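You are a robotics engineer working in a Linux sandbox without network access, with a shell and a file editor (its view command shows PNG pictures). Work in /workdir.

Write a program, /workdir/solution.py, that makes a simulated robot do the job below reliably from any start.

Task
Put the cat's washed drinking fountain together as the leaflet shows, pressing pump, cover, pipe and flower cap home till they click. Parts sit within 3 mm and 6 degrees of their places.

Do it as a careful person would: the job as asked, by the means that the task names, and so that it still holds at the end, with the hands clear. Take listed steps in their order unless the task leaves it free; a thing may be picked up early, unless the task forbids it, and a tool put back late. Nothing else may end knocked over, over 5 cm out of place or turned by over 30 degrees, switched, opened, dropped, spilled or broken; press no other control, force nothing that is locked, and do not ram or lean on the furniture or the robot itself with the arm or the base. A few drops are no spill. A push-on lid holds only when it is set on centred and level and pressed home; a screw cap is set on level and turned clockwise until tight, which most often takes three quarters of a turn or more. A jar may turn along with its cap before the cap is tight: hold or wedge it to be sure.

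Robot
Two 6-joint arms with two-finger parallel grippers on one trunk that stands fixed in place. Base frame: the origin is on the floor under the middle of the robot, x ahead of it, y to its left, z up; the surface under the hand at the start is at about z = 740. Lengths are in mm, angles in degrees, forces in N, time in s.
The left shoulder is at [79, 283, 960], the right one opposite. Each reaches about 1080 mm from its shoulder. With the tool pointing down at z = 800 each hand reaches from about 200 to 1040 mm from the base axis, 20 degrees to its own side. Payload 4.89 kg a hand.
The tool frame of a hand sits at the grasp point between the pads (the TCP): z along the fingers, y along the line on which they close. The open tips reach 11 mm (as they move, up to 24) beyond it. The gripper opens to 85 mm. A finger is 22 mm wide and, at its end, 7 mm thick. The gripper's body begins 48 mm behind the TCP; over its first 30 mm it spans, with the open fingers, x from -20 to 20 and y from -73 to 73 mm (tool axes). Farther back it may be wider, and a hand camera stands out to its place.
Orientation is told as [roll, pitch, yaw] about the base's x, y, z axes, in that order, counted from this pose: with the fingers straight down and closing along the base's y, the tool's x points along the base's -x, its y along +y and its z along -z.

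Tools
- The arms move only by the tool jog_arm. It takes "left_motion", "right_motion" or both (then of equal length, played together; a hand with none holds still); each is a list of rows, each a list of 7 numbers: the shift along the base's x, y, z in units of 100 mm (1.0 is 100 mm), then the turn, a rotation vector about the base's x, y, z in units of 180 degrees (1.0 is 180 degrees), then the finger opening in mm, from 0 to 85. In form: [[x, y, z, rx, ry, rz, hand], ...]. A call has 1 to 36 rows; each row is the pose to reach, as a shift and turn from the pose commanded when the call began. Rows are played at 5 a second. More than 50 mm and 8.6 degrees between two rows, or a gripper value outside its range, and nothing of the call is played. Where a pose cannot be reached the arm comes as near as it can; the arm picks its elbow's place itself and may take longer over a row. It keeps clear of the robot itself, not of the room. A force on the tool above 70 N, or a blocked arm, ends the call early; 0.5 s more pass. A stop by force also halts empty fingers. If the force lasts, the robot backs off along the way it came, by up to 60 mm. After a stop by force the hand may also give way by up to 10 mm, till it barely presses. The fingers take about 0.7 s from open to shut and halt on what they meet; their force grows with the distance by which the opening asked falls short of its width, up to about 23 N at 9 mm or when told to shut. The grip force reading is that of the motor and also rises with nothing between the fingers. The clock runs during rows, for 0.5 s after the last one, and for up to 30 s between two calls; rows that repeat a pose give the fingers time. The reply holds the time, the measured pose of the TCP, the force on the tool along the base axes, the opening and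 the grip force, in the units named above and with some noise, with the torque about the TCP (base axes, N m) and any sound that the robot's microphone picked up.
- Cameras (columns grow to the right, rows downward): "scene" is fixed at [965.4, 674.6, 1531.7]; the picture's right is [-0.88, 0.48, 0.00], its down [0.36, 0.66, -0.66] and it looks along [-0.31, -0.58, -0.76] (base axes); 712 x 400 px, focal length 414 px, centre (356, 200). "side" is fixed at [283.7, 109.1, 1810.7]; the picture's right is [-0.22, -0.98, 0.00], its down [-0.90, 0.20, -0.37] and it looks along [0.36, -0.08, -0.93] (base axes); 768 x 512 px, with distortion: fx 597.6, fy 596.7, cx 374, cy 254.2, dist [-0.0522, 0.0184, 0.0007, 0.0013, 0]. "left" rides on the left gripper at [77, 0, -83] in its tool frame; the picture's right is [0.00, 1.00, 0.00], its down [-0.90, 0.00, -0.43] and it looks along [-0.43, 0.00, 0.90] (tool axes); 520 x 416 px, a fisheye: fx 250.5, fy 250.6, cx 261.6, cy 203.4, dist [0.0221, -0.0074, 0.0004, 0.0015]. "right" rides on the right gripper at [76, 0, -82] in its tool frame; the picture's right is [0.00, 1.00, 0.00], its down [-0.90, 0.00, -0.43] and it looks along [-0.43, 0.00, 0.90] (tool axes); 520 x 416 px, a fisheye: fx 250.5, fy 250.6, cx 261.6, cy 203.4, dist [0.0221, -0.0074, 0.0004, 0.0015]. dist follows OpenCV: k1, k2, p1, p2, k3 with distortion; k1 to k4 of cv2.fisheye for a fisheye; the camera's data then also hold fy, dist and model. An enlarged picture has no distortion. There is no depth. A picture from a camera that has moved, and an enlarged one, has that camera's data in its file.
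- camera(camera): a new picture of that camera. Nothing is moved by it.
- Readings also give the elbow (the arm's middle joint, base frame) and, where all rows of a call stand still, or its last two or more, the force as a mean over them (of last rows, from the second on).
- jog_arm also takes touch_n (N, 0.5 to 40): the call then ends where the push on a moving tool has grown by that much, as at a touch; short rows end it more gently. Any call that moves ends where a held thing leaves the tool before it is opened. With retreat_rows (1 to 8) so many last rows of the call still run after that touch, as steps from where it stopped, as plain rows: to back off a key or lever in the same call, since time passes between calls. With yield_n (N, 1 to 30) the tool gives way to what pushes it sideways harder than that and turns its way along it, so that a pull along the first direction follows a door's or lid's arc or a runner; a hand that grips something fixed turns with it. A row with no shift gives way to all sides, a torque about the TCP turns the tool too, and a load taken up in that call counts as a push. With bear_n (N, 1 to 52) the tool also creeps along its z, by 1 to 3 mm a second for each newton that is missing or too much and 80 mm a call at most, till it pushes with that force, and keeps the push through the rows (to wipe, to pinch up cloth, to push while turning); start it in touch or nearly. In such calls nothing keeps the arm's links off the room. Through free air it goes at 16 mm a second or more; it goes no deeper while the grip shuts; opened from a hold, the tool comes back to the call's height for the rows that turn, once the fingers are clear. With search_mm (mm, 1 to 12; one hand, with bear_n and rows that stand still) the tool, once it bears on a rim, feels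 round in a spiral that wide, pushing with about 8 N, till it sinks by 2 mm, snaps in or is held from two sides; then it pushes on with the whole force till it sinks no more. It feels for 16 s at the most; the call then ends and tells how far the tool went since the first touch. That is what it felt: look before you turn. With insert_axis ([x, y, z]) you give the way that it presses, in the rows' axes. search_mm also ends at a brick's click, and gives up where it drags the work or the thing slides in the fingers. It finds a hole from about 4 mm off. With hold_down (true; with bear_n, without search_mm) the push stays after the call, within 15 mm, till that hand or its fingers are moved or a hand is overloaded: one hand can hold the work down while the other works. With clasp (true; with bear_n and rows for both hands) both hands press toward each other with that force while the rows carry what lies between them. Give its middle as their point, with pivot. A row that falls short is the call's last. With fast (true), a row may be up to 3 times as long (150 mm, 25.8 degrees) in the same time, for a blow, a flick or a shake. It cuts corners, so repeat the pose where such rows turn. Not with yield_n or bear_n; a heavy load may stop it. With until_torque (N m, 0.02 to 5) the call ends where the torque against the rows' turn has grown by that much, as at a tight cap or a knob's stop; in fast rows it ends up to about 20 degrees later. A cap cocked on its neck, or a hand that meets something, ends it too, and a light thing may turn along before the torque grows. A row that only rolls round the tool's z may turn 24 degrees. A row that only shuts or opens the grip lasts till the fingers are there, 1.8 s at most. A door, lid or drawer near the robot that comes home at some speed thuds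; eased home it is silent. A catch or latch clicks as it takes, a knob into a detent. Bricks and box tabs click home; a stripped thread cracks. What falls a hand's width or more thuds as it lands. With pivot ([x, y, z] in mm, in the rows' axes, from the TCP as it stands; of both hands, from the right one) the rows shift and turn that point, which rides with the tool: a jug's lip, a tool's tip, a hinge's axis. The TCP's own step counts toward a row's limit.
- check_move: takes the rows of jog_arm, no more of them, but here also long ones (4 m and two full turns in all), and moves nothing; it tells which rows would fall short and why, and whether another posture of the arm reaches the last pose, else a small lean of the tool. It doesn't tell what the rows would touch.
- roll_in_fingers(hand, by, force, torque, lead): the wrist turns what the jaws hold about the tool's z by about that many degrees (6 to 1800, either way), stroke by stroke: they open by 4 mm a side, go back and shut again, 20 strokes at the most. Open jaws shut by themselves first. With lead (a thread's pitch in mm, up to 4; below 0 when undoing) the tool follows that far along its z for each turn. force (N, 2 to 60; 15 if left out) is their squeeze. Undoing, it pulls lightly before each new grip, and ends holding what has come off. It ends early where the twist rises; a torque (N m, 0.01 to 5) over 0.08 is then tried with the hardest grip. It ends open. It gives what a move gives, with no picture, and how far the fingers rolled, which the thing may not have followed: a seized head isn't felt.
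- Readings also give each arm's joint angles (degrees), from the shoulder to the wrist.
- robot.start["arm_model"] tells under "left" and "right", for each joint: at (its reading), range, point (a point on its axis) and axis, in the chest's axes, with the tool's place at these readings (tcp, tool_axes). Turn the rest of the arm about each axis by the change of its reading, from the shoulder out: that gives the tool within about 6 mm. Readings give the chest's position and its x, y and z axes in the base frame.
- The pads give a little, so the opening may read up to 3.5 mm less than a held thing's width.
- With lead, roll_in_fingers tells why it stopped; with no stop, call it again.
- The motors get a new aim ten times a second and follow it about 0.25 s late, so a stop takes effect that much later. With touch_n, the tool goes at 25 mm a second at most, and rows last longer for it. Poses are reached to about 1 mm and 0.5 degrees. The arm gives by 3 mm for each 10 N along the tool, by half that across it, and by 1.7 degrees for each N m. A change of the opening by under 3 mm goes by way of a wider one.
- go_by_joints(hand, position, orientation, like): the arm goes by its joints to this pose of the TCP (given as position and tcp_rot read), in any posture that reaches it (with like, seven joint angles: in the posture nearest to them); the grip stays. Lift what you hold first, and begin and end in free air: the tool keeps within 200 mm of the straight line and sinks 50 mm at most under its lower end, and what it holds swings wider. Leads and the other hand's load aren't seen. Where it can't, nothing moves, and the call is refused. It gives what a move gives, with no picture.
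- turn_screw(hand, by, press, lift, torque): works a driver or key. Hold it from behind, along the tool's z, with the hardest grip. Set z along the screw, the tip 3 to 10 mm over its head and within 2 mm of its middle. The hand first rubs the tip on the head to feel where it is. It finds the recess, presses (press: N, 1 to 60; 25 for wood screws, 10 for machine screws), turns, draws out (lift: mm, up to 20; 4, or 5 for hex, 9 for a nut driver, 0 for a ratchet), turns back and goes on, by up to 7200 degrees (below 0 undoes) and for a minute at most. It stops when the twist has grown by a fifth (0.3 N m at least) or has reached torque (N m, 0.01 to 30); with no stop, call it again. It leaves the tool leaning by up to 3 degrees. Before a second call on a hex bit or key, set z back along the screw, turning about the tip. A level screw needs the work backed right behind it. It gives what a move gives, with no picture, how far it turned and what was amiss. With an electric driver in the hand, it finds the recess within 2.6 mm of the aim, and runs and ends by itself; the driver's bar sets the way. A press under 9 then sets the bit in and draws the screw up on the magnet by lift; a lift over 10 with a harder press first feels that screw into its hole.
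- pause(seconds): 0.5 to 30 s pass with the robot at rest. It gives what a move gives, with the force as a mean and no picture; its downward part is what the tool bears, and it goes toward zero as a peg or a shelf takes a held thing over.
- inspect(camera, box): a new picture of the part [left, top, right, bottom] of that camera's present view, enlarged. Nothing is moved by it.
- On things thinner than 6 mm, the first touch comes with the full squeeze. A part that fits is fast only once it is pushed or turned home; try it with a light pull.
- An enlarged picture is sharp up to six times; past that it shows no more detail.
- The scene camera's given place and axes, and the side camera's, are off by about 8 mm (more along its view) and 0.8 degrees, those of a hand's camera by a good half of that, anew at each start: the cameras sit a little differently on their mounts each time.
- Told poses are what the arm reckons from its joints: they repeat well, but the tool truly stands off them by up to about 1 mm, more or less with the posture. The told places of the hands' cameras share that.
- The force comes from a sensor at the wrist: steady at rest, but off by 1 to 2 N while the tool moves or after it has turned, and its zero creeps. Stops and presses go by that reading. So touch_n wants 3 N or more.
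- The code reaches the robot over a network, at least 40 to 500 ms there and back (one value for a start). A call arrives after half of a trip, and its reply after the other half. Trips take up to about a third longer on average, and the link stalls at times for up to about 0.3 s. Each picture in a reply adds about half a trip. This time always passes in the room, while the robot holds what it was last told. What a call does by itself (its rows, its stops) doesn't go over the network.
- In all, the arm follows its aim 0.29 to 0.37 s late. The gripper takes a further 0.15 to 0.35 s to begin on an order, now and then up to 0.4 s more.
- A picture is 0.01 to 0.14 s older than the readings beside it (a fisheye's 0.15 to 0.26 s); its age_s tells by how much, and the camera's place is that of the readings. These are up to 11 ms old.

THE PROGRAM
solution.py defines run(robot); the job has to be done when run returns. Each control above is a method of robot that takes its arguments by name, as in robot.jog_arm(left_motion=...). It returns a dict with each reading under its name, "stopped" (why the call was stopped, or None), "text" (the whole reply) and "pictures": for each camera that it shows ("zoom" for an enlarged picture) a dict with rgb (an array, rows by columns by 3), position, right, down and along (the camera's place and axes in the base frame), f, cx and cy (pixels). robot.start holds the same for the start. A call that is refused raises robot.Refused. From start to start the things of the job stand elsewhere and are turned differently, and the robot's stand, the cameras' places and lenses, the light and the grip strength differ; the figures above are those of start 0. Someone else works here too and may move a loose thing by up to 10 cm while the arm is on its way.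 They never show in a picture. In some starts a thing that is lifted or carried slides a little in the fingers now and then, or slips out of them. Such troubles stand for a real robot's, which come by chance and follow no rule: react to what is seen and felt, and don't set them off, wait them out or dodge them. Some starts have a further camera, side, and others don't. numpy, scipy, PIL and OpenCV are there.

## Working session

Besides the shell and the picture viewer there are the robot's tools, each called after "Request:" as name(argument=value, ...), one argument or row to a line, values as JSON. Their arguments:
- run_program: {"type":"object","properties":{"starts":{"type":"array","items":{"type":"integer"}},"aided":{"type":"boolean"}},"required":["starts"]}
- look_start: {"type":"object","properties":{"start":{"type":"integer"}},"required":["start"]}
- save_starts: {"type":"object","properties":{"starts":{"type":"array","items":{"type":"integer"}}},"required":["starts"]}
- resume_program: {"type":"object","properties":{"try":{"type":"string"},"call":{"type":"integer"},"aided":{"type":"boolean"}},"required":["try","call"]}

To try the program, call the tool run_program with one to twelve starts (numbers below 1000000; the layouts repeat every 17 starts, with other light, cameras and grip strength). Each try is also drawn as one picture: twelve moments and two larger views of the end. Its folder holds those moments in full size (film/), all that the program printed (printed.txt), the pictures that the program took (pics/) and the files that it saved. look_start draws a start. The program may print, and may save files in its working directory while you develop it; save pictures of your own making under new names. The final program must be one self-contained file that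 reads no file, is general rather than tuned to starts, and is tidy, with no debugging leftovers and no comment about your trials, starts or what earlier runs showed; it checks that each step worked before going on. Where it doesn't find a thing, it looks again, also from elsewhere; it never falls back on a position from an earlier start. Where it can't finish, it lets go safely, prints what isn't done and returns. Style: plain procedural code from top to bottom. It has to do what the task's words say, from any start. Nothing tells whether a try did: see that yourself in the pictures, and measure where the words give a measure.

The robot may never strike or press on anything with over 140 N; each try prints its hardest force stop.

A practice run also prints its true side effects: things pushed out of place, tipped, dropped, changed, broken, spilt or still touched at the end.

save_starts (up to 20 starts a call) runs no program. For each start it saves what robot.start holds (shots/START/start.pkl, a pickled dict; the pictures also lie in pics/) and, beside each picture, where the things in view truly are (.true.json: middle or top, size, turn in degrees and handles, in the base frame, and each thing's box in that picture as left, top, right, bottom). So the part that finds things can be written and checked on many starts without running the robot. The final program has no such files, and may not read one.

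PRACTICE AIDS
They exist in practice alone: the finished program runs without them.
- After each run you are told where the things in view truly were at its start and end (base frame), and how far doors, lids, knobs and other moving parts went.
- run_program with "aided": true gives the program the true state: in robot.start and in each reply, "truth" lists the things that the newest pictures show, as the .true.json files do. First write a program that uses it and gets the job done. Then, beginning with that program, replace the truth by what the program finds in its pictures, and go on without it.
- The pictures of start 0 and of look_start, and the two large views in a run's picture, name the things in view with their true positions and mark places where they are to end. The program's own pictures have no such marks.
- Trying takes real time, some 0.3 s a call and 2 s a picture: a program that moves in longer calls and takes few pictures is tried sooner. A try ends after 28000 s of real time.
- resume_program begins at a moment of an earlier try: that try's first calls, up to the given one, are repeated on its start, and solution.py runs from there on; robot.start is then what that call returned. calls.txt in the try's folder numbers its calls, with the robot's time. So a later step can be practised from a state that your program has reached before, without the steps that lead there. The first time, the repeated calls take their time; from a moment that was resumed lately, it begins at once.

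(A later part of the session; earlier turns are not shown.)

```bash
cd /workdir; cat src/4_find.py
```

```text
# ---------------------------------------------------------------- finding loose parts

RESTING = (5, 5, 2, 4, 4, 8)


def beyond_board(board, points):
    """How far points lie outside the board's ends and outside its long sides."""
    return abs(carry(inverse(board), points)[..., :2]) - BOARD_SIZE[:2] / 2


def ground_under(board, points):
    return board[2, 3] - BOARD_SIZE[2] * (beyond_board(board, points).max(-1) > 0)


def side_stances(kind):
    """The tilts at which a part can lie on its side or on its head."""
    edges = SHAPES[kind]["edges"]
    section = np.column_stack([np.hypot(edges[:, 0], edges[:, 1]), edges[:, 2]])
    hull = cv2.convexHull(np.vstack([section, section * [-1, 1]]).astype(np.float32))[:, 0]
    tilts = []
    for a, b in zip(hull, np.roll(hull, -1, 0)):
        tilt, foot = heading(b - a) % 360, ([0, SHAPES[kind]["height"] / 2] - a) @ unit(b - a)
        if 30 < tilt <= (100 if kind in REVERSIBLE else 180) and -1 < foot < np.linalg.norm(b - a) + 1 \
                and np.linalg.norm(b - a) > 0.3 * SHAPES[kind]["radius"]:
            tilts += [tilt] * all(abs(tilt - other) > 8 for other in tilts)
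    return tilts


def resting_poses(board, kind, point, fallen=False):
    """The ways in which a part may rest near a point: upright, aslant on the board's edge or fallen over."""
    part, beyond = SHAPES[kind], beyond_board(board, point)
    top, table = board[2, 3], board[2, 3] - BOARD_SIZE[2]
    levels = [top] * bool(beyond.max() < 14) + [table] * bool(beyond.max() > -6)
    stances = [(np.zeros(3), level) for level in levels]
    for axis in np.flatnonzero(abs(beyond - 6) < part["radius"] + 4):
        outward = board[:3, axis] * np.sign(carry(inverse(board), point)[axis])
        least = np.degrees(np.arcsin(BOARD_SIZE[2] / 2 / part["radius"]))
        stances += [(tilt * np.cross(UP, outward), table) for tilt in least * np.array([1, 1.4, 1.8, 2.3]) if tilt < 52]
    if fallen:
        stances += [(tilt * toward(way), level) for level in levels for tilt in side_stances(kind)
                    for way in range(0, 360, 15 if tilt < 170 else 360)]
    spins = max(1, round(np.radians(part["period"]) * part["radius"] / 4.5))
    poses = []
    for lean, level in stances:
        for spin in np.arange(spins) * part["period"] / spins:
            axes = turn(lean) @ turn([0, 0, spin])
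            foot = np.r_[point[:2] - axes[:2, 2] * part["height"] / 2, level - (part["edges"][:, :3] @ axes[2]).min()]
            poses.append(frame(foot, axes))
    return poses


def looks_like(view, kind, point):
    """Whether a coloured part's hue shows near a point."""
    if SHAPES[kind]["hue"] is None:
        return True
    least, greatest, vivid = SHAPES[kind]["hue"]
    steps = np.linspace(-1, 1, 31) * (SHAPES[kind]["radius"] + 8)
    hsv = cv2.cvtColor(from_above(view, point + grid(steps, steps, 0))[0] / 255, cv2.COLOR_RGB2HSV)
    return np.mean((hsv[..., 0] > least) & (hsv[..., 0] < greatest) & (hsv[..., 1] > vivid)) > 0.02


def covers(parts, view, point):
    """Whether one of the parts stands where the view shows a point."""
    for kind, pose in parts:
        hull = cv2.convexHull(pixels(view, carry(pose, SHAPES[kind]["edges"][:, :3])).astype(np.float32))
        if cv2.pointPolygonTest(hull, tuple(map(float, pixels(view, point))), False) > 0:
            return True
    return False


def busy_spots(board, views):
    """Points over the table round which edges run all ways, each with the view that shows it best."""
    ends = BOARD_SIZE[:2] / 2 + 130
    points = carry(board, grid(np.arange(-ends[0], ends[0], 2.0), np.arange(-ends[1], ends[1] - 60, 2.0), 10))
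    middles, energies = [], []
    for view in views:
        field, shrink = edges_at(view, 0.7, view["aim"])
        sigma = 8.0 / shrink / pixel_size(view, view["aim"])
        energy = cv2.GaussianBlur(abs(field), (0, 0), sigma) - abs(blurred(field, sigma))
        seen = ndimage.binary_erosion(in_sight(view, points), iterations=4)
        energies.append(sample(energy, pixels(view, points) / shrink) * seen)
        middles.append(ndimage.distance_transform_edt(seen))
    spots = []
    for view, energy, middle in zip(views, energies, middles):
        peaks = (energy == ndimage.maximum_filter(energy, 15)) & (energy > 0.065)
        spots += [(view, point) for point in points[peaks & (middle > 0.75 * np.max(middles, 0))]]
    return spots


def find_parts(board, views, wanted, known):
    """Looks for the wanted kinds (one entry a piece), away from the known parts; gives the found and the missing."""
    found, missing, spots = [], list(wanted), busy_spots(board, views)
    for kinds, fallen in ((("tray", "lid"), False), (SHAPES, False), (SHAPES, True)):
        spots = [(view, point) for view, point in spots if not covers(known + found, view, point)]
        fits = []
        for kind in set(kinds) & set(missing):
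            rough = []
            for view, point in spots:
                if looks_like(view, kind, point):
                    guesses = resting_poses(board, kind, along_sight(view, kind, point), fallen)
                    rough += [(*fit, view) for fit in search(view, kind, guesses, min(14 + 0.6 * span_of(kind), 36))[:2]]
            for _, pose, view in sorted(rough, key=lambda fit: -fit[0])[:4 + 4 * missing.count(kind)]:
                fits.append((*snap(view, kind, pose, RESTING), kind, view))
                note('cand', kind, fallen, round(_, 2), round(fits[-1][0], 2), middle_of(kind, pose).round())  #DBG
        for score, pose, kind, view in sorted(fits, key=lambda fit: -fit[0]):
            if kind in missing and score > 0.4 and not overlaps(known + found, kind, pose):
                found.append((kind, grounded(board, view, kind, pose)))
                missing.remove(kind)
                note('found', kind, round(score, 2), middle_of(kind, pose).round(), round(tilt_of(pose)))  #DBG
    return found, missing


def grounded(board, view, kind, pose):
    """A pose moved along the line of sight till the part rests on the board or the table."""
    lowest, sight = carry(pose, SHAPES[kind]["skin"])[:, 2].min(), pose[:3, 3] - view["camera"][:3, 3]
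    level = min(board[2, 3], board[2, 3] - BOARD_SIZE[2], key=lambda z: abs(z - lowest))
    return shifted(pose, (level - lowest) / sight[2] * sight)


def along_sight(view, kind, point):
    """The point on the same line of sight at the height where a standing part shows most edges."""
    sight = point - view["camera"][:3, 3]
    return point + sight / sight[2] * (0.75 * SHAPES[kind]["height"] - 10)


def overlaps(parts, kind, pose):
    return any(np.linalg.norm((middle_of(kind, pose) - middle_of(other, place))[:2])
               < max(SHAPES[kind]["radius"], SHAPES[other]["radius"]) for other, place in parts)
```

```bash
cd /workdir; cat src/5_motion.py src/6_plan.py
```

```text
# ---------------------------------------------------------------- the arms

CELL = 1.0  # The arm moves on a grid this fine.
RUN_UP = 5


def new_arm(start, hand):
    """An arm's dimensions from its model, and the place of its camera."""
    model = start["arm_model"][hand]
    point, across = np.array(model["point"]), np.array(model["axis"][1])
    base = np.array(start["chest position"]) + point[0] @ np.array(start["chest axes"])
    return {"base": base,
            "offset": (point[5] - point[0]) @ across,
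            "upper": np.linalg.norm(np.cross(point[3] - point[1], across)),
            "fore": np.linalg.norm(np.cross(point[4] - point[3], across)),
            "wrist": abs((point[6] - point[5]) @ model["axis"][5]),
            "hand": (model["tcp"] - point[5]) @ model["tool_axes"][2],
            "rest": frame([base[0] + 370, 1.15 * base[1], TABLE_Z + 390], tool_axes(0)),
            "lens": start["pictures"][hand],
            "mount": inverse(read_tool(start, hand)) @ told_camera(start["pictures"][hand]),
            "correction": np.eye(4), "aim": read_tool(start, hand), "opening": 85.0}


def read_tool(reply, hand):
    axes = Rotation.from_euler("xyz", reply[hand + "_tcp_rot"], degrees=True).as_matrix()
    return frame(reply[hand + "_position"], axes @ DOWN_AXES)


def tool_of(job, hand):
    return read_tool(job["reply"], hand)


def posture(arm, tool):
    """The arm's heading, its wrist's roll, its stretch (1 is straight) and its wrist's three corners."""
    centre = tool[:3, 3] - arm["hand"] * tool[:3, 2]
    out = centre - arm["base"]
    azimuth = heading(out) - np.degrees(np.arcsin(np.clip(arm["offset"] / np.hypot(out[0], out[1]), -1, 1)))
    across = toward(azimuth + 90)
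    link = unit(np.cross(tool[:3, 2], across))
    roll = np.degrees(np.arctan2(link @ tool[:3, 1], -link @ tool[:3, 0]))
    bend = centre - arm["wrist"] * link
    first = bend - arm["offset"] * across
    stretch = np.linalg.norm(first - arm["base"]) / (arm["upper"] + arm["fore"])
    return azimuth, roll, stretch, np.array([centre, bend, first])


def reaches(arm, tool):
    azimuth, roll, stretch, _ = posture(arm, tool)
    return abs(roll) < 160 and 0.24 < stretch < 0.985 and abs(tool[:3, 2] @ toward(azimuth + 90)) < 0.9


def path_between(arm, start, end, pace):
    """Poses on a straight line, gentle at both ends, turning the way that the wrist's range allows."""
    yaws, leans = [], []
    for pose in (start, end):
        (yaw, lean), (azimuth, roll, _, _) = yaw_and_lean(pose), posture(arm, pose)
        yaws.append(azimuth - roll + wrap(yaw - azimuth + roll))
        leans.append(lean)
    degrees = abs(yaws[1] - yaws[0]) + np.linalg.norm(leans[1] - leans[0])
    rows = int(max(np.linalg.norm(end[:3, 3] - start[:3, 3]) / pace, degrees / 8.4)) + 1
    shares = np.r_[np.arange(rows) + 0.5, rows] / rows
    return [frame(start[:3, 3] + (end[:3, 3] - start[:3, 3]) * s,
                  tool_axes(yaws[0] + (yaws[1] - yaws[0]) * s, leans[0] + (leans[1] - leans[0]) * s)) for s in shares]


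def apart(a, b):
    """How far apart two poses are; a degree counts as 2 mm."""
    return max(np.linalg.norm(a[:3, 3] - b[:3, 3]), 2 * np.linalg.norm(turn_vector(a[:3, :3] @ b[:3, :3].T)))


def listen(job):
    """Keeps track of the joints that are fast. Where one pops, it is the weakest."""
    for sound in re.findall("snap|pop", job["reply"].get("heard") or ""):
        if sound == "snap":
            job["clicked"].add(job["pushed"])
        else:
            job["clicked"].discard(next((kind for kind in WEAKEST_FIRST if kind in job["clicked"]), None))


def jog(job, hand, poses, **limits):
    """Plays poses as the rows of one call, and keeps track of the pose that is commanded."""
    arm = job["arms"][hand]
    start = arm["aim"]
    rows = np.round([[*(pose[:3, 3] - start[:3, 3]) / 100, *turn_vector(pose[:3, :3] @ start[:3, :3].T) / 180,
                      arm["opening"]] for pose in poses], 3)
    job["reply"] = job["robot"].jog_arm(**{hand + "_motion": rows.tolist()}, **limits)
    listen(job)
    end, here = frame(start[:3, 3] + 100 * rows[-1, :3], turn(180 * rows[-1, 3:6]) @ start[:3, :3]), tool_of(job, hand)
    trust = 1.0 if job["reply"]["stopped"] or apart(here, end) > 10 else 0.15 * (apart(start, end) > 25)
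    arm["aim"] = frame(end[:3, 3] + trust * (here[:3, 3] - end[:3, 3]),
                       turn(trust * turn_vector(here[:3, :3] @ end[:3, :3].T)) @ end[:3, :3])
    return job["reply"]


def move(job, hand, *stops, pace=47):
    """Takes the hand through free air from stop to stop."""
    arm, ahead, shortfalls = job["arms"][hand], list(stops), 0
    while ahead:
        here = arm["aim"]
        legs = [path_between(arm, a, b, pace) for a, b in zip([here] + ahead, ahead)]
        poses = [pose for leg in legs for pose in leg] + [ahead[-1]]
        count = min(len(poses), 36)
        turns = [np.linalg.norm(turn_vector(pose[:3, :3] @ here[:3, :3].T)) for pose in poses[:count]]
        count = next((i for i, degrees in enumerate(turns) if degrees > 170), count)
        if jog(job, hand, poses[:count])["stopped"]:
            raise RuntimeError(f"the {hand} arm was stopped: {job['reply']['stopped']}")
        done = int((np.cumsum([len(leg) for leg in legs]) <= count).sum())
        if apart(tool_of(job, hand), poses[count - 1]) > 5:
            done, shortfalls = min(done, len(ahead) - 1), shortfalls + 1
        if shortfalls > 1:
            raise RuntimeError(f"the {hand} arm fell short of its pose")
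        ahead = ahead[done:]


def set_fingers(job, hand, opening, rows=3):
    job["arms"][hand]["opening"] = float(np.clip(opening, 0, 85))
    return jog(job, hand, [job["arms"][hand]["aim"]] * rows)[hand + "_gripper_width"]


def hand_view(job, hand, picture):
    arm, told = job["arms"][hand], told_camera(picture)
    return new_view(picture, told @ arm["correction"], told @ inverse(arm["mount"]),
                    job["reply"][hand + "_gripper_width"])


def look_wide(job, hand):
    return hand_view(job, hand, job["robot"].camera(camera=hand)["pictures"][hand])


def look_at(job, hand, point, radius):
    """An enlarged picture of a ball round a point, from where the hand is."""
    arm = job["arms"][hand]
    local = carry(inverse(tool_of(job, hand) @ arm["mount"] @ arm["correction"]), point)
    size = np.array(arm["lens"]["rgb"].shape[1::-1])
    centre = np.clip(lens_pixels(arm["lens"], local), 45, size - 45)
    half = max(arm["lens"]["f"] * np.arcsin(min(radius / np.linalg.norm(local), 0.75)), 38)
    box = np.r_[np.maximum(centre - half, 0), np.minimum(centre + half, size)]
    reply = job["robot"].inspect(camera=hand, box=[int(v) for v in box])
    return dict(hand_view(job, hand, reply["pictures"]["zoom"]), aim=point)


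def vantage(arm, point, distance, yaw=0.0, pitch=0.0, roll=0.0):
    """A tool pose whose camera looks at a point, leaning as far as the arm's reach demands."""
    azimuth = posture(arm, frame(point, DOWN_AXES))[0]
    aim = carry(arm["mount"], [0, -0.15 * distance, distance])
    for extra in sorted(range(-50, 30, 5), key=abs):
        axes = turn((pitch + extra) * toward(azimuth + 90)) @ tool_axes(azimuth + yaw, roll * toward(azimuth))
        pose = frame(point - axes @ aim, axes)
        if reaches(arm, pose) and posture(arm, pose)[2] < 0.97:
            return pose
    raise RuntimeError("a place to look from is out of reach")


def raised(tool):
    return shifted(tool, max(TRAVEL_Z - tool[2, 3], 0) * UP)


def park(job, hand):
    here, rest = tool_of(job, hand), job["arms"][hand]["rest"]
    if np.linalg.norm(here[:3, 3] - rest[:3, 3]) > 20:
        move(job, hand, raised(here), rest)


def travel(job, hand, *stops):
    """Parks the other hand, and goes up and over everything to the stops."""
    park(job, HANDS[hand == "left"])
    job["hand"] = hand
    here = tool_of(job, hand)
    ends = [raised(pose) for pose in (here, stops[0]) if pose[2, 3] < TRAVEL_Z - 5]
    move(job, hand, *ends, *stops)


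def settle(job, hand, goal, point):
    """Brings a point of the tool frame closely over its goal. Only a long hop shifts the arm's grid."""
    move(job, hand, goal)
    for hop in range(6):
        miss = (carry(goal, point) - carry(tool_of(job, hand), point)) * [1, 1, 0]
        note('settle', miss, job['arms'][hand]['aim'][:2, 3] - tool_of(job, hand)[:2, 3], turn_vector(goal[:3, :3] @ tool_of(job, hand)[:3, :3].T))  #DBG
        if np.linalg.norm(miss) < 0.25 + 0.07 * hop:
            break
        aim = frame(np.r_[(tool_of(job, hand)[:3, 3] + miss)[:2], goal[2, 3]], goal[:3, :3])
        aside = shifted(aim, 16 * toward(heading(job["board"][:3, 0]) - 30 - 24 * hop))
        jog(job, hand, [aside, aside, aim, aim, aim])


def slide(job, hand, rise, pace=4.0):
    """Goes straight up or down, slowly enough to stay in one column of the arm's grid."""
    arm = job["arms"][hand]
    rows = int(min(abs(rise) / pace + 1, 34))
    start = frame(np.r_[tool_of(job, hand)[:2, 3], arm["aim"][2, 3]], arm["aim"][:3, :3])
    if jog(job, hand, [shifted(start, rise * min(row / rows, 1) * UP) for row in range(1, rows + 2)])["stopped"]:
        raise RuntimeError(f"the {hand} arm was stopped: {job['reply']['stopped']}")


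def feel_along(job, hand, way, distance, pace, force):
    """Goes that far along a way at a steady pace (mm a row); tells whether it met something."""
    start, rows = job["arms"][hand]["aim"], int(np.clip(distance / pace + 1, 1, 34))
    shares = np.r_[np.arange(rows) + 0.5, rows, rows] / rows
    return bool(jog(job, hand, [shifted(start, way * distance * s) for s in shares], touch_n=force)["stopped"])


def ease_down(job, hand, steps, force, side_force):
    """Goes down cell by cell, feeling at rest, till a sound or too much force; gives the steps and the push.

    The first three steps go through free air. They give the force's zero, and bring the commanded pose to
    the middle of its cell: near a border, a step down may throw the hand sideways by a whole cell.
    """
    arm, places, zeros = job["arms"][hand], [], []
    trace_ = []  #DBG
    for done in range(1, steps + 1):
        if done <= 3:
            places.append(tool_of(job, hand)[:2, 3])
        aim = frame(np.r_[np.mean(places, 0), arm["aim"][2, 3] - CELL], arm["aim"][:3, :3])
        reply = jog(job, hand, [aim] * 3)
        felt = np.array(reply.get(hand + "_mean force", reply[hand + "_force"]))
        zeros += [felt] * (done <= 2)
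        push = felt - np.mean(zeros, 0)
        trace_.append('%d:%.1f/%.1f/%.1f@%.1f,%.1f,%.1f' % (done, *push @ turn([0, 0, posture(arm, aim)[0]]), *(reply[hand + '_position'] - aim[:3, 3]) @ turn([0, 0, posture(arm, aim)[0]])))  #DBG
        if reply.get("heard") or reply["stopped"] or push[2] > force or np.linalg.norm(push[:2]) > side_force:
            break
    note('ease', job['pushed'], *trace_, job['reply'].get('heard') or '')  #DBG
    return done, push


def ease_up(job, hand, steps):
    for _ in range(steps):
        jog(job, hand, [shifted(job["arms"][hand]["aim"], CELL * UP)])


# ---------------------------------------------------------------- choosing a grip

# Width where it is held; heights over its foot of the fingertips and of the top of the wall that they hold.
GRIPS = {"motor": (39.9, 8, 22), "impeller": (21.9, 17.5, 24), "cover": (39.7, 3, 15), "sleeve": (58.7, 10, 29),
         "pipe": (18, 52, 83), "tray": (27.9, 10, 18.2), "pod": (45.8, 6.5, 14.2), "lid": (29.9, 11, 25),
         "collar": (26, 4, 14), "ring": (26, 4, 14), "cap": (25.9, 2.5, 11)}
NO_POINTS = np.zeros((0, 3))
CAMERA_BOXES = np.array([[(0, -14, -135), (62, 14, -88)], [(56, -21, -122), (102, 21, -70)]])


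def built(job, kind):
    return next((pose for name, pose in job["built"] if name == kind), None)


def all_but(job, *poses):
    """All things on the table but those at the given poses."""
    return [(kind, pose) for kind, pose in job["built"] + job["loose"] + job["pegs"]
            if not any(pose is other for other in poses)]


def tip_on_axis(height, yaw, pitch, aside, opening):
    """The tool in a part's frame, with a point of its tips' end on the part's axis; aside is toward the low corner."""
    axes = turn([0, 0, yaw]) @ turn([0, pitch, 0]) @ DOWN_AXES
    return frame(height * UP - axes @ [-np.sign(pitch) * aside, 0, tip_reach(opening)], axes)


def grip_pose(kind, yaw, pitch, aside):
    """The tool in a part's frame, pitched about the line on which the fingers close."""
    width, height, top = GRIPS[kind]
    rise = (11 - aside) * abs(np.sin(np.radians(pitch)))
    return tip_on_axis(min(height + rise, top - 4), yaw, pitch, aside, width)


def skin_of(parts, near):
    """Points all over those of the parts that are near a point."""
    points = np.vstack([carry(pose, SHAPES[kind]["skin"]) for kind, pose in parts] + [NO_POINTS])
    return points[np.linalg.norm(points - near, axis=1) < 190]


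def gap_to(points, tool, boxes):
    """The least gap, up to 8 mm, between points and the hand on its way in along its own axis."""
    local, gap = carry(inverse(tool), points).T, 8.0
    for low, high in boxes:
        x, y, z = local[:, local[2] < high[2] + gap]
        beyond = np.array([np.maximum(low[0] - x, x - high[0]), np.maximum(low[1] - y, y - high[1]), z - high[2]])
        gap = np.sqrt(np.square(beyond.clip(0)).sum(0).min(initial=gap ** 2))
    return gap


def crowding(job, hand, tool, openings, own, others):
    """A cost for how near the hand comes to the part it takes, other parts, the ground, leaflet and robot."""
    board = job["board"]
    boxes = np.concatenate([hand_boxes(opening) for opening in openings] + [CAMERA_BOXES])
    corners = carry(tool, np.concatenate([np.where(pick, boxes[:, 0], boxes[:, 1]) for pick in np.ndindex(2, 2, 2)]))
    wrist = posture(job["arms"][hand], tool)[3]
    outer = np.vstack([corners, wrist - 55 * UP + 30 * board[:3, 1], wrist + 60 * board[:3, 1]])
    behind = carry(inverse(board), outer)
    leaflet = 160 + 0.35 * behind[:, 2] - behind[:, 1]
    leaflet = np.maximum(leaflet + max(carry(inverse(board), tool[:3, 3])[1] - 115, 0), behind[:, 2] - 275).min()
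    robot = np.maximum(outer[:, 0] - 175, outer[:, 2] - TABLE_Z - 100).min()
    ground = min((outer[:, 2] - ground_under(board, outer)).min(), gap_to(job["rim"], tool, boxes))
    if min(leaflet, robot) < 0 or ground < 1.2 or gap_to(own, tool, hand_boxes(openings[0])) < 0.7:
        return np.inf
    gap = gap_to(others, tool, boxes)
    return 3 * max(7 - gap, 0) + 2 * max(2.5 - ground, 0) + 0.2 * max(25 - leaflet, 0) if gap >= 1 else np.inf


def strain(arm, *tools):
    """A cost for poses near the ends of an arm's reach; it keeps off the trunk and the other arm."""
    if not all(reaches(arm, tool) for tool in tools):
        return np.inf
    _, rolls, stretches, wrists = zip(*(posture(arm, tool) for tool in tools))
    x, y, _ = np.array([wrist[0] for wrist in wrists]).T
    across = -np.sign(arm["base"][1]) * y
    if np.any((across > 345) | ((x < 260) & (across > -320))
              | (np.hypot(x - arm["base"][0], y + arm["base"][1]) < 340)):
        return np.inf
    return 200 * max(max(stretches) - 0.94, 0) + 100 * max(0.3 - min(stretches), 0) + 0.02 * max(np.abs(rolls))


def hover_over(grasp):
    back = -grasp[:3, 2]
    return shifted(grasp, back * np.clip((TRAVEL_Z - grasp[2, 3]) / back[2], 60, 190))


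def best_setting(job, hand, kind, grip, seats, roll, others):
    """The cheapest way to set a gripped part on one of the seats: cost, tool pose and seat."""
    arm, width = job["arms"][hand], GRIPS[kind][0]
    tools = [seat @ grip for seat in seats]
    costs = [strain(arm, tool, raised(tool)) + 0.02 * abs(posture(arm, tool)[1] - roll) for tool in tools]
    options = [(np.inf, None, None)]
    for i in np.argsort(costs):
        if costs[i] == np.inf or len(options) > 4:
            break
        cost = costs[i] + crowding(job, hand, tools[i], (width + 9, width), NO_POINTS, others)
        options += [(cost, tools[i], seats[i])] * bool(cost < np.inf)
    return min(options, key=lambda option: option[0])


def grips_for(kind, pose, most_pitch):
    """Grips on a part as it rests, each with a cost, in the part's frame."""
    downhill = heading(pose[2, :3]) if tilt_of(pose) > 5 else 0
    grips = []
    for pitch in range(-most_pitch, most_pitch + 1, 8):
        usual = min(abs(pitch) / 3.5, 11)
        for aside in (usual, usual / 2, 0) if tilt_of(pose) > 30 and pitch else (usual,):
            grips += [(0.5 * abs(pitch), grip_pose(kind, downhill + yaw, pitch, aside)) for yaw in range(0, 360, 15)]
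    if kind in REVERSIBLE:
        grips += [(cost, end_over_end(kind) @ grip) for cost, grip in grips]
    return grips


def end_over_end(kind):
    return frame(SHAPES[kind]["height"] * UP, turn([180, 0, 0]))


def plan_grip(job, kind, pose, seats, most_pitch):
    """The hand, grasp and opening with which a part is best taken and brought to one of the seats, or None."""
    width, others = GRIPS[kind][0], all_but(job, pose)
    own, near = skin_of([(kind, pose)], pose[:3, 3]), skin_of(others, pose[:3, 3])
    round_seat = skin_of(others, seats[0][:3, 3])
    options = []
    for cost, grip in grips_for(kind, pose, most_pitch):
        grasp = pose @ grip
        lean = angle_between(-grasp[:3, 2], UP)
        for hand, arm in job["arms"].items() if lean < 62 else ():
            effort = 0.25 * lean + strain(arm, grasp, hover_over(grasp), raised(hover_over(grasp)), raised(grasp))
            failures = sum(hand == other and apart(grasp, tried) < 50 for other, tried in job["failed grasps"])
            options.append((cost + effort + 3 * (hand != job["hand"]) + 15 * failures, hand, grip))
    plans, best = [], np.inf
    for cost, hand, grip in sorted(options, key=lambda option: option[0]):
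        if cost >= best or len(plans) > 14:
            break
        grasp = pose @ grip
        tight, play = min((14 - play + crowding(job, hand, grasp, (width + play, width), own, near), play)
                          for play in (14, 8))
        if cost + tight < best:
            upright = end_over_end(kind) if grip[2, 2] > 0 else np.eye(4)
            roll = posture(job["arms"][hand], grasp)[1]
            total = cost + tight + best_setting(job, hand, kind, upright @ grip, seats, roll, round_seat)[0]
            plans += [{"cost": total, "hand": hand, "grasp": grasp, "opening": width + play, "seen": pose,
                       "pose": pose @ upright}] * bool(total < np.inf)
            best = min(best, total)
    return min(plans, key=lambda plan: plan["cost"], default=None)


def plan_press(job, kind):
    """The hand, tool pose and opening with which the fingertips come down on a built part.

    They come down shut, but on the cover they stand astride its nozzle, and lean away from the pipe.
    """
    pose, opening, height = built(job, kind), 0, SHAPES[kind]["height"]
    if kind == "cover":
        opening, height = 23, 15.9
    leaning = kind == "cover" and built(job, "pipe") is not None
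    others = skin_of(all_but(job, pose), pose[:3, 3])
    options = []
    for hand, arm in job["arms"].items():
        for yaw in range(0, 360, 15):
            for pitch in (28, -28, 33, -33) if leaning else (0,):
                tool = frame(pose[:3, 3]) @ tip_on_axis(height, yaw, pitch, 11, opening)
                cost = strain(arm, tool, raised(tool)) + 3 * (hand != job["hand"])
                if cost < np.inf:
                    cost += crowding(job, hand, shifted(tool, 2 * UP), (opening,), NO_POINTS, others)
                options.append((cost, hand, tool))
    cost, hand, tool = min(options, key=lambda option: option[0])
    if cost == np.inf:
        raise RuntimeError(f"no finger gets at the {kind} to press it")
    return hand, tool, opening


def spun(place, step=15):
    return [place @ frame(axes=turn([0, 0, spin])) for spin in range(0, 360, step)]


def clear_spots(job, kind, others):
    """Up to three places on the board with room for a part, within easy reach."""
    x, y, _ = BOARD_SIZE / 2 - SHAPES[kind]["radius"] - 4
    points = carry(job["board"], grid(np.arange(-x, x, 8), np.arange(-y, y, 8), 0)).reshape(-1, 3)
    room = np.min([np.linalg.norm((points - middle_of(name, pose))[:, :2], axis=1)
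                   - (span_of(name) if tilt_of(pose) > 10 else SHAPES[name]["radius"]) for name, pose in others], 0)
    room -= SHAPES[kind]["radius"]
    merit = np.minimum(room, 45) - 0.08 * np.linalg.norm(points - carry(job["board"], [60, -30, 0]), axis=1)
    spots = []
    for i in np.argsort(-merit):
        if room[i] > 5 and len(spots) < 3 and all(np.linalg.norm(points[i] - spot) > 80 for spot in spots):
            spots.append(points[i])
    return [frame(spot, job["board"][:3, :3]) for spot in spots]
```

```bash
cd /workdir; cat src/7_work.py
```

```text
# ---------------------------------------------------------------- taking bearings

def nearest_hand(job, point):
    return min(HANDS, key=lambda hand: np.linalg.norm(job["arms"][hand]["base"] - point))


def calibrate(job, hand, bowl):
    """Learns how a hand's camera sits on its mount, from four sides of the bowl; gives the bowl's pose or None."""
    arm, views = job["arms"][hand], []
    arm["correction"] = np.eye(4)
    for angles in ((-80, 0, 0), (0, 0, 20), (0, -10, -20), (80, 0, 0)):
        travel(job, hand, vantage(arm, middle_of("bowl", bowl), 280, *angles))
        view = look_at(job, hand, middle_of("bowl", bowl), 115)
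        sight = unit(view["aim"] - view["camera"][:3, 3])
        guesses = [shifted(bowl, depth * sight) for depth in range(-27, 28, 3)]
        view["support"], view["bowl"] = best_fit(view, "bowl", guesses, 35, (10, 10, 10, 1, 1, 1))
        note('bowl view', round(view['support'], 2))  #DBG
        snapshot(view, [('bowl', view['bowl'])], f"bowl {view['support']:.2f}")  #DBG
        if view["support"] < 0.25:
            return None
        bowl = frame(view["bowl"][:3, 3] + (bowl - view["bowl"])[2, 3] / sight[2] * sight)
        views.append(view)
    arm["correction"], bowl, quality = fit_mount(views, bowl)
    note('calibrated', hand, arm['correction'][:3, 3], turn_vector(arm['correction'][:3, :3]), bowl[:3, 3], quality)  #DBG
    return bowl if quality > max(0.36, 0.7 * max(view["support"] for view in views)) else None


def take_bearings(job):
    """Finds the bowl, calibrates both hand cameras on it and finds the board."""
    pictures = {name: job["robot"].camera(camera=name)["pictures"][name] if job["setbacks"] else picture
                for name, picture in job["robot"].start["pictures"].items()}
    views = [hand_view(job, name, picture) if name in HANDS else new_view(picture, told_camera(picture))
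             for name, picture in pictures.items()]
    for point in bowl_places(views):
        if any(np.linalg.norm(point - arm["base"]) > 1080 for arm in job["arms"].values()):
            continue
        first = nearest_hand(job, point)
        bowl = calibrate(job, HANDS[first == "left"], frame(point))
        bowl = bowl if bowl is None else calibrate(job, first, bowl)
        if bowl is not None:
            travel(job, first, vantage(job["arms"][first], bowl[:3, 3] - [40, 0, 0], 430))
            score, job["board"] = fit_board([look_wide(job, first)], bowl)
            note('board', score, job['board'][:3, 3], heading(job['board'][:3, 0]))  #DBG
            job["built"] = [("bowl", frame(bowl[:3, 3], job["board"][:3, :3]))]
            return
    for hand in HANDS:
        park(job, hand)
    raise RuntimeError("the bowl wasn't found")


def look_over(job, point, yaw):
    """Four sharp views of the table round a point."""
    hand = nearest_hand(job, point)
    travel(job, hand, vantage(job["arms"][hand], point, 400, yaw))
    return [look_at(job, hand, point + job["board"][:3, :2] @ (x, y), 145) for x in (-80, 80) for y in (-90, 90)]


def survey(job):
    """Looks over the table for all parts that aren't built in, each time from other places."""
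    along, across, yaw = ((0, -20, 0), (40, -50, 35), (-40, 20, -35))[job["surveys"] % 3]
    points = [carry(job["board"], [x + along, across, 0]) for x in (-320, 0, 320)]
    points.sort(key=lambda point: nearest_hand(job, point) != job["hand"])
    views = [view for point in points for view in look_over(job, point, yaw)]
    if job["surveys"] == 0:
        x, y, _ = BOARD_SIZE / 2
        job["board"] = refine_board(views, job["board"])
        job["rim"] = carry(job["board"], trace([(x, y, 0), (-x, y, 0), (-x, -y, 0), (x, -y, 0), (x, y, 0)], 4)[:, :3])
        job["built"] = [("bowl", frame(built(job, "bowl")[:3, 3], job["board"][:3, :3]))]
    found, missing = find_parts(job["board"], views, ORDER[len(job["built"]) - 1:], job["built"] + job["pegs"])
    job["loose"] = found + [part for part in job["loose"] if part[0] in missing and not overlaps(found, *part)]
    job["surveys"], job["astray"] = job["surveys"] + 1, False
    for view in views: snapshot(view, job['loose'], 'survey')  #DBG
    checkpoint(job, 'survey')  #DBG


def sight_fountain(job, hand, mate, in_hand=()):
    """Corrects the poses of the built parts, and closely that of one of them; gives how far the fountain was off."""
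    large = "bowl" if built(job, "lid") is None else "lid"

    def others(kind):
        return all_but(job, built(job, kind)) + list(in_hand)

    for radius, within in ((105, 8), (220, 120)):
        view = look_at(job, hand, middle_of(large, built(job, large)) + 20 * UP, radius)
        score, pose = best_fit(view, large, [built(job, large)], within, (3, 3, 1.5, 0.15, 0.15, 1),
                               others(large) if within < 10 else in_hand)
        snapshot(view, [(large, pose)], f'sight {large} {score:.2f}')  #DBG
        if score > 0.33:
            break
    else:
        raise RuntimeError("the fountain isn't where it was")
    shift = pose[:3, 3] - built(job, large)[:3, 3]
    note('sight', large, round(score, 2), shift, pose[:3, 3])  #DBG
    job["built"] = [(kind, shifted(place, shift)) for kind, place in job["built"]]
    if mate != large and np.linalg.norm(shift) < 6:
        guess, top = built(job, mate), SHAPES[mate]["height"] * UP
        view = look_at(job, hand, carry(guess, top), SHAPES[mate]["radius"] + 14)
        score, pose = best_fit(view, mate, [guess], 3, (1, 1, 0.15, 0.3, 0.3, 2), others(mate))
        off = (carry(pose, top) - carry(guess, top)) * [1, 1, 0]
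        note('mate', mate, round(score, 2), carry(pose, SHAPES[mate]['height'] * UP) - carry(guess, SHAPES[mate]['height'] * UP), swing(UP, pose[:3, 2]))  #DBG
        snapshot(view, [(mate, pose)], f'mate {mate} {score:.2f}')  #DBG
        if score > 0.25 and np.linalg.norm(off) < (1.5 if mate == "tray" else 4):
            pose = standing(guess[:3, 3] + off, pose)
            job["built"] = [(kind, pose if kind == mate else place) for kind, place in job["built"]]
    return np.linalg.norm(shift)


# ---------------------------------------------------------------- taking a part

def follow(tool, old, new):
    """Moves a tool pose along with a part, leaving the part's spin aside."""
    return shifted(turned_about(tool, old[:3, 3], swing(old[:3, 2], new[:3, 2])), new[:3, 3] - old[:3, 3])


def look_at_loose(job, hand, kind, pose):
    """A close fit of a loose part near where it was seen."""
    middle, others = middle_of(kind, pose), all_but(job)
    view = look_at(job, hand, middle, span_of(kind) + 18)
    resting = resting_poses(job["board"], kind, middle, tilt_of(pose) > 55)
    guesses = [pose] + [guess for guess in resting if guess[:3, 2] @ pose[:3, 2] > 0.5]
    score, pose = best_fit(view, kind, guesses, 13, RESTING, others)
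    if tilt_of(pose) < np.degrees(3.5 / SHAPES[kind]["radius"]):
        level = turned_about(pose, middle_of(kind, pose), swing(pose[:3, 2], UP))
        fit = snap(view, kind, level, (3, 3, 1.5, 0.1, 0.1, 5), others)
        score, pose = fit if fit[0] > score - 0.1 else (score, pose)
    note('loose', kind, round(score, 2), pose[:3, 3], round(tilt_of(pose), 1))  #DBG
    snapshot(view, [(kind, pose)], f'loose {kind} {score:.2f}')  #DBG
    if score < 0.36:
        raise RuntimeError(f"the {kind} isn't where it was")
    return pose


def holds(job, hand, kind):
    return -5 < job["reply"][hand + "_gripper_width"] - GRIPS[kind][0] < 3


def look_in_hand(job):
    """Finds the pose of the held part in the tool frame."""
    hand, kind, held = job["hand"], job["load"], job["held"]
    if not holds(job, hand, kind):
        raise RuntimeError(f"the {kind} has slipped")
    pads, fits = np.array([0, 0, tip_reach(GRIPS[kind][0]) - 4]), []
    for spread in (1, 2.5):
        view = look_at(job, hand, middle_of(kind, tool_of(job, hand) @ held), span_of(kind) + 9 * spread)
        view.update(camera=inverse(view["tool"]) @ view["camera"], tool=np.eye(4))
        guesses = [shifted(turned_about(held, pads, [0, pitch * spread, 0]), [0, 0, slide * spread])
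                   for pitch in (0, -5, 5, -11, 11, -18, 18) for slide in (0, -2.5, 2.5, 5)]
        fits.append(best_fit(view, kind, guesses, 7 * spread, IN_FINGERS))
        snapshot(view, [(kind, fits[-1][1])], f'held {kind} {fits[-1][0]:.2f}')  #DBG
        if fits[-1][0] > 0.45:
            break
    score, seen = max(fits, key=lambda fit: fit[0])
    note('held', kind, round(score, 2), seen[:3, 3], 'moved', seen[:3, 3] - held[:3, 3], swing(held[:3, 2], seen[:3, 2]))  #DBG
    if score < 0.3:
        raise RuntimeError(f"the {kind} doesn't show in the fingers")
    job["held"] = seen


def choose_grip(job, kind, poses, seats):
    """The easiest grip on one of some parts: for one of the seats or, failing that, for a clear spot."""
    goals = [(seats, 32)] * bool(seats) + [(spun(spot), 56) for spot in clear_spots(job, kind, all_but(job, *poses[:1]))]
    for places, most_pitch in goals:
        plans = [plan_grip(job, kind, pose, places, most_pitch) for pose in poses]
        if any(plans):
            return min(filter(None, plans), key=lambda plan: plan["cost"])
    job["astray"] = True
    raise RuntimeError(f"there is no way to grip the {kind}")


def take(job, kind, plan):
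    """Goes to a part, grips it and lifts it. Till that has worked, the part counts as astray."""
    hand, grasp, pose = plan["hand"], plan["grasp"], plan["pose"]
    note('plan', kind, hand, round(plan['cost'], 1), 'lean', round(angle_between(-grasp[:3, 2], UP)), 'pitch', round(angle_between(-grasp[:3, 2], pose[:3, 2])), plan['opening'])  #DBG
    job["loose"] = [part for part in job["loose"] if part[1] is not plan["seen"]]
    job["astray"], job["arms"][hand]["opening"] = True, 85.0
    job["failed grasps"].append((hand, grasp))
    travel(job, hand, hover_over(grasp))
    for near in (False, True):
        if near:
            job["arms"][hand]["opening"] = min(plan["opening"], 85)
            move(job, hand, shifted(grasp, -(SHAPES[kind]["height"] - GRIPS[kind][1] + 22) * grasp[:3, 2]))
        seen = look_at_loose(job, hand, kind, pose)
        grasp, pose = follow(grasp, pose, seen), seen
    way = grasp[:3, 2]
    distance = (grasp[:3, 3] - tool_of(job, hand)[:3, 3]) @ way - 8
    move(job, hand, shifted(grasp, -distance * way))
    if feel_along(job, hand, way, distance, 3, 7):
        raise RuntimeError(f"the fingers met something on their way to the {kind}")
    held = inverse(tool_of(job, hand)) @ pose
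    set_fingers(job, hand, 0, 5)
    note('gripped', kind, job['reply'][hand + '_gripper_width'], job['reply'][hand + '_gripper_force'], 'miss', tool_of(job, hand)[:3, 3] - grasp[:3, 3])  #DBG
    if not holds(job, hand, kind):
        raise RuntimeError(f"the fingers missed the {kind}")
    job.update(load=kind, held=held, astray=False, misses=0)
    job["failed grasps"].pop()
    if kind == "pipe" and tilt_of(pose) < 5 and not job["pegs"]:
        job["pegs"] = [("peg", frame(pose[:3, 3]))]
    move(job, hand, shifted(tool_of(job, hand), 20 * UP), pace=8)
    move(job, hand, raised(tool_of(job, hand)))
    look_in_hand(job)


def let_go(job):
    """Opens the fingers a little, lifts them clear and opens them wide."""
    hand = job["hand"]
    set_fingers(job, hand, job["reply"][hand + "_gripper_width"] + 9.5, 5)
    job["load"] = None
    move(job, hand, raised(tool_of(job, hand)))
    set_fingers(job, hand, 85)


def set_aside(job):
    """Puts the held part down on a clear spot: upright if the hand can, else as it hangs."""
    hand, kind, held = job["hand"], job["load"], job["held"]
    tool, spots = tool_of(job, hand), clear_spots(job, kind, all_but(job))
    if not spots:
        raise RuntimeError(f"there is no room for the {kind}")
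    roll = posture(job["arms"][hand], tool)[1]
    for spot in spots:
        _, setting, seat = best_setting(job, hand, kind, inverse(held), spun(spot), roll,
                                        skin_of(all_but(job), spot[:3, 3]))
        if setting is not None:
            break
    else:
        setting = frame(spots[0][:3, 3], tool_axes(yaw_and_lean(tool)[0]))
        lowest = min(carry(setting @ held, SHAPES[kind]["skin"])[:, 2].min(), setting[2, 3] - 24)
        setting, seat = shifted(setting, (spots[0][2, 3] - lowest) * UP), None
    note('aside', kind, setting[:3, 3], seat is not None)  #DBG
    travel(job, hand, shifted(setting, 25 * UP))
    for _ in range(2):
        if feel_along(job, hand, -UP, 30, 1.5, 6):
            break
    job["loose"] += [(kind, seat)] * (seat is not None)
    job["astray"] |= seat is None
    let_go(job)


# ---------------------------------------------------------------- putting a part in

# The part that it goes onto, and heights of its foot over the board: where the two meet, where it is
# let go and where it is home. Motor and cover are pushed till they click. A side force of little over
# 1 N on the top of the pipe pops the cover off, so the last parts are let go early and slide home.
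SEATS = {"motor": ("bowl", 9.8, 0, 6), "impeller": ("motor", 32, 16.5, 14), "cover": ("motor", 32, 22, 28),
         "sleeve": ("cover", 44, 12, 10), "pipe": ("cover", 55, 48, 44), "tray": ("pipe", 128, 53.5, 52),
         "pod": ("tray", 60, 56.5, 55), "lid": ("pipe", 128, 67.5, 66), "collar": ("pipe", 128, 126, 92),
         "ring": ("pipe", 128, 126, 106), "cap": ("pipe", 128, 126, 121)}
LIGHT_TOUCH, FIRM_TOUCH = 0.8, 4.0
PRESSES = (1.5, 3.5, 5.5, 7.5, 9.5, 12)
IN_FINGERS = (4, 1, 4, 2, 8, 5)


def pockets(job):
    return [carry(built(job, "tray"), toward(angle) * POCKET_RADIUS) for angle in (90, 210, 330)]


def seats_for(job, kind):
    """The poses in which the next part of a kind may be let go."""
    base = shifted(built(job, "bowl"), max(SEATS[kind][2:]) * UP)
    places = [base]
    if kind == "pod":
        places = [frame(np.r_[pocket[:2], base[2, 3]]) for pocket in pockets(job)]
        places = [place for place in places if not overlaps([p for p in job["built"] if p[0] == "pod"], kind, place)]
    return [seat for place in places for seat in spun(place, SHAPES[kind]["period"] if kind in KEYED else 15)]


def setting_for(tool, held, kind, seat):
    """The tool pose nearest to the given one that has the held part on the seat."""
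    axes = (tool @ held)[:3, :3]
    axes = turn(swing(axes[:, 2], seat[:3, 2])) @ axes
    if kind in KEYED:
        axes = axes @ turn([0, 0, wrap(heading(axes.T @ seat[:3, 0]), SHAPES[kind]["period"])])
    return frame(seat[:3, 3], axes) @ inverse(held)


def sighting_pose(job, setting):
    """A pose near the way down from which the camera sees past the held part to its mate."""
    hand, kind, held = job["hand"], job["load"], job["held"]
    arm, mate = job["arms"][hand], SEATS[kind][0]
    top = max(carry(pose, SHAPES[name]["skin"])[:, 2].max() for name, pose in all_but(job))
    above = shifted(setting, (top + 14 + 12 * job["misses"] - (setting @ held)[2, 3]) * UP)
    options = [(-1, above)]
    for distance in np.array([0.5, 1, 1.3]) * (SHAPES[kind]["radius"] + 28):
        for tool in (shifted(above, distance * toward(angle)) for angle in range(0, 360, 30)):
            if crowding(job, hand, tool, (GRIPS[kind][0],), NO_POINTS, NO_POINTS) + strain(arm, tool) < np.inf \
                    and carry(inverse(job["board"]), tool[:3, 3])[1] + SHAPES[kind]["radius"] < 185:
                view = {"picture": arm["lens"], "camera": tool @ arm["mount"], "tool": tool, "opening": GRIPS[kind][0]}
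                of_mate, of_bowl = (shown_edges(view, name, built(job, name), [(kind, tool @ held)], 3)[3]
                                    for name in (mate, "bowl"))
                options.append((min(of_mate, 0.95) + 0.5 * of_bowl - distance / 500, tool))
    return max(options, key=lambda option: option[0])[1]


def mouth_for(job, kind, seat):
    """The seat, centred on the mate's mouth as that was last seen, and at the board's height."""
    mouths = pockets(job) if kind == "pod" else [built(job, SEATS[kind][0])[:3, 3]]
    mouth = min(mouths, key=lambda point: np.linalg.norm(point - seat[:3, 3]))
    return frame(np.r_[mouth[:2], built(job, "bowl")[2, 3]], seat[:3, :3])


def line_up(job, goal, top):
    """Brings the held part straight down from a height to a pose; looks that it hasn't slid in the fingers."""
    hand, kind = job["hand"], job["load"]
    for _ in range(5):
        slide(job, hand, max(top - (tool_of(job, hand) @ job["held"])[2, 3], 0), 10)
        setting = setting_for(tool_of(job, hand), job["held"], kind, goal)
        settle(job, hand, shifted(setting, (top - goal[2, 3]) * UP), job["held"][:3, 3])
        slide(job, hand, goal[2, 3] - (tool_of(job, hand) @ job["held"])[2, 3] + 6)
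        look_in_hand(job)
        part = tool_of(job, hand) @ job["held"]
        note('lined up', kind, part[:3, 3] - goal[:3, 3], round(tilt_of(part), 1))  #DBG
        if np.linalg.norm((part - goal)[:2, 3]) < 0.75 and tilt_of(part) < 1.5:
            return slide(job, hand, (goal - part)[2, 3])
    raise RuntimeError(f"the {kind} doesn't stay still in the fingers")


def thread_on(job, mouth):
    """Feels the held part over its mate; where it catches, it tries again a little toward the side force."""
    hand, kind = job["hand"], job["load"]
    mate, entry, release, home = SEATS[kind]
    top, start = (tool_of(job, hand) @ job["held"])[2, 3], entry + RUN_UP
    steps = round(start - (release if entry - release < 11 else entry - 4))
    force, side_force = (2.5, LIGHT_TOUCH) if mate == "pipe" else (10 if release < home else 6, FIRM_TOUCH)
    for _ in range(3):
        line_up(job, shifted(mouth, start * UP), top)
        done, push = ease_down(job, hand, steps, force, side_force)
        if kind in job["clicked"] or start - done < home + 1.5 or (done == steps and push[2] < force):
            return start - done
        ease_up(job, hand, done - 2)
        # A press makes the arm give way outward, which shows as a side force of its own.
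        outward = toward(posture(job["arms"][hand], tool_of(job, hand))[0])
        aside = push * [1, 1, 0] + (0.08 if mate == "pipe" else 0.28) * push[2] * outward
        foot = (tool_of(job, hand) @ job["held"])[:3, 3]
        mouth = frame(np.r_[foot[:2], mouth[2, 3]] + 0.8 * unit(aside), mouth[:3, :3])
        note('nudge', aside)  #DBG
    raise RuntimeError(f"the {kind} doesn't go in")


def put_in(job):
    """Sets the held part in its place."""
    hand, kind = job["hand"], job["load"]
    mate, _, release, home = SEATS[kind]
    seats, roll = seats_for(job, kind), posture(job["arms"][hand], tool_of(job, hand))[1]
    _, setting, seat = best_setting(job, hand, kind, inverse(job["held"]), seats, roll,
                                    skin_of(all_but(job), seats[0][:3, 3]))
    if setting is None:
        return set_aside(job)
    travel(job, hand, sighting_pose(job, setting))
    if sight_fountain(job, hand, mate, [(kind, tool_of(job, hand) @ job["held"])]) >= 6:
        return None
    mouth, job["pushed"] = mouth_for(job, kind, seat), kind
    height = thread_on(job, mouth)
    if height > max(release, home) + 2:
        feel_along(job, hand, -UP, height - release, 2.5, 7)
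    note('down', kind, (tool_of(job, hand) @ job['held'])[:3, 3] - mouth[:3, 3] - home * UP)  #DBG
    pose = standing(mouth[:3, 3] + home * UP, tool_of(job, hand) @ job["held"])
    job["astray"] = True
    let_go(job)
    check_placed(job, kind, pose, max(release - home, 0))
    job["astray"] = False
    checkpoint(job, kind)  #DBG


def check_placed(job, kind, home, drop):
    """Looks that a part is home, if need be from other sides; a part that isn't counts as loose again."""
    hand, fits = job["hand"], []
    guesses = [shifted(home, rise * UP) for rise in np.arange(0, drop + 7, 3)]
    for yaw in (None, 60, -60):
        if yaw:
            travel(job, hand, vantage(job["arms"][hand], middle_of(kind, home), 270, yaw))
        view = look_at(job, hand, middle_of(kind, home), span_of(kind) + 12 + drop / 2)
        fits.append(best_fit(view, kind, guesses, 5, (1, 1, 2, 2, 2, 5), job["built"]))
        score, pose = fits[-1]
        spin = wrap(heading(pose[:3, 0]) - heading(job["board"][:3, 0]), SHAPES[kind]["period"]) if kind in KEYED else 0
        note('placed', kind, round(score, 2), pose[:3, 3] - home[:3, 3], round(tilt_of(pose), 1), round(spin, 1))  #DBG
        snapshot(view, [(kind, pose)], f'placed {kind} {score:.2f}')  #DBG
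        if score > 0.33 and np.linalg.norm(pose[:3, 3] - home[:3, 3]) < 2.7 and max(tilt_of(pose), abs(spin)) < 4.5:
            job["built"].append((kind, home))
            return
    if kind in job["clicked"]:
        job["built"].append((kind, home))
        return
    score, pose = max(fits, key=lambda fit: fit[0])
    if score > 0.4:
        job["loose"].append((kind, pose))
        job["astray"] = False
    raise RuntimeError(f"the {kind} isn't in its place")


def press_home(job, kind):
    """Presses a built part with the fingertips and lets it go, each time a little harder, till it clicks."""
    hand, tool, opening = plan_press(job, kind)
    before, slack = built(job, kind), unfastened(job)
    job["arms"][hand]["opening"] = 85.0
    travel(job, hand, raised(tool))
    if sight_fountain(job, hand, kind) >= 6:
        return
    tool = shifted(tool, built(job, kind)[:3, 3] - before[:3, 3])
    set_fingers(job, hand, opening, 4)
    settle(job, hand, raised(tool), [0, 0, tip_reach(opening)])
    slide(job, hand, (tool - tool_of(job, hand))[2, 3] + RUN_UP)
    job["pushed"] = kind
    for force in PRESSES:
        done, _ = ease_down(job, hand, RUN_UP + 12, force, LIGHT_TOUCH if kind in ("pipe", "cap") else FIRM_TOUCH)
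        ease_up(job, hand, done)
        if unfastened(job) != slack:
            break
    slide(job, hand, (raised(tool) - tool_of(job, hand))[2, 3], 8)
    checkpoint(job, 'pressed_' + kind)  #DBG
    if kind not in job["clicked"]:
        raise RuntimeError(f"the {kind} didn't click")


# ---------------------------------------------------------------- the job

def unfastened(job):
    return [kind for kind, _ in job["built"] if kind in WEAKEST_FIRST and kind not in job["clicked"]]


def still_to_do(job):
    return [f"press the {kind} home" for kind in unfastened(job)] \
        + [f"put in the {kind}" for kind in ORDER[max(len(job["built"]) - 1, 0):]]


def back_off(job):
    """After a setback: lifts the hand clear, with the part if it still has it."""
    hand = job["hand"]
    job["misses"] += 1
    if job["load"] and holds(job, hand, job["load"]):
        move(job, hand, raised(tool_of(job, hand)), pace=10)
    else:
        job["astray"] |= bool(job["load"])
        let_go(job)
    job["stumbled"] = False


def next_step(job):
    """Does the one thing that is next."""
    slack, placed = unfastened(job), len(job["built"]) - 1
    if job["stumbled"]:
        back_off(job)
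    elif not job["built"]:
        take_bearings(job)
    elif job["load"]:
        (set_aside if slack or job["misses"] > 2 else put_in)(job)
    elif job["astray"]:
        survey(job)
    elif slack and (placed <= ORDER.index("tray") or slack[0] == "cap"):
        press_home(job, slack[0])
    elif slack:
        kind, pose = job["built"][-1]
        plan = choose_grip(job, kind, [pose], [])
        job["built"].pop()
        take(job, kind, plan)
    else:
        kind = ORDER[placed]
        poses = [pose for name, pose in job["loose"] if name == kind]
        if not poses:
            job["astray"] = True
            raise RuntimeError(f"the {kind} wasn't found")
        take(job, kind, choose_grip(job, kind, poses, seats_for(job, kind)))


def run(robot):
    job = {"robot": robot, "reply": robot.start, "arms": {hand: new_arm(robot.start, hand) for hand in HANDS},
           "built": [], "loose": [], "pegs": [], "clicked": set(), "pushed": None, "hand": HANDS[0], "load": None,
           "failed grasps": [], "astray": True, "stumbled": False, "misses": 0, "surveys": 0, "setbacks": 0}
    restore(job)  #DBG
    for _ in range(150):
        if not still_to_do(job) or job["setbacks"] > 11 or ("cap" in job["clicked"] and unfastened(job)):
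            break
        try:
            next_step(job)
        except (RuntimeError, robot.Refused) as trouble:
            print("Setback:", trouble)
            note('SETBACK', trouble)  #DBG
            job.update(stumbled=True, setbacks=job["setbacks"] + 1)
            checkpoint(job, 'setback')  #DBG
    try:
        if job["stumbled"]:
            back_off(job)
        if job["load"]:
            set_aside(job)
        for hand in HANDS:
            park(job, hand)
    except (RuntimeError, robot.Refused) as trouble:
        print("The hands couldn't be taken clear:", trouble)
    print("Not done: " + ", ".join(still_to_do(job)) if still_to_do(job) else "The fountain is put together.")
```

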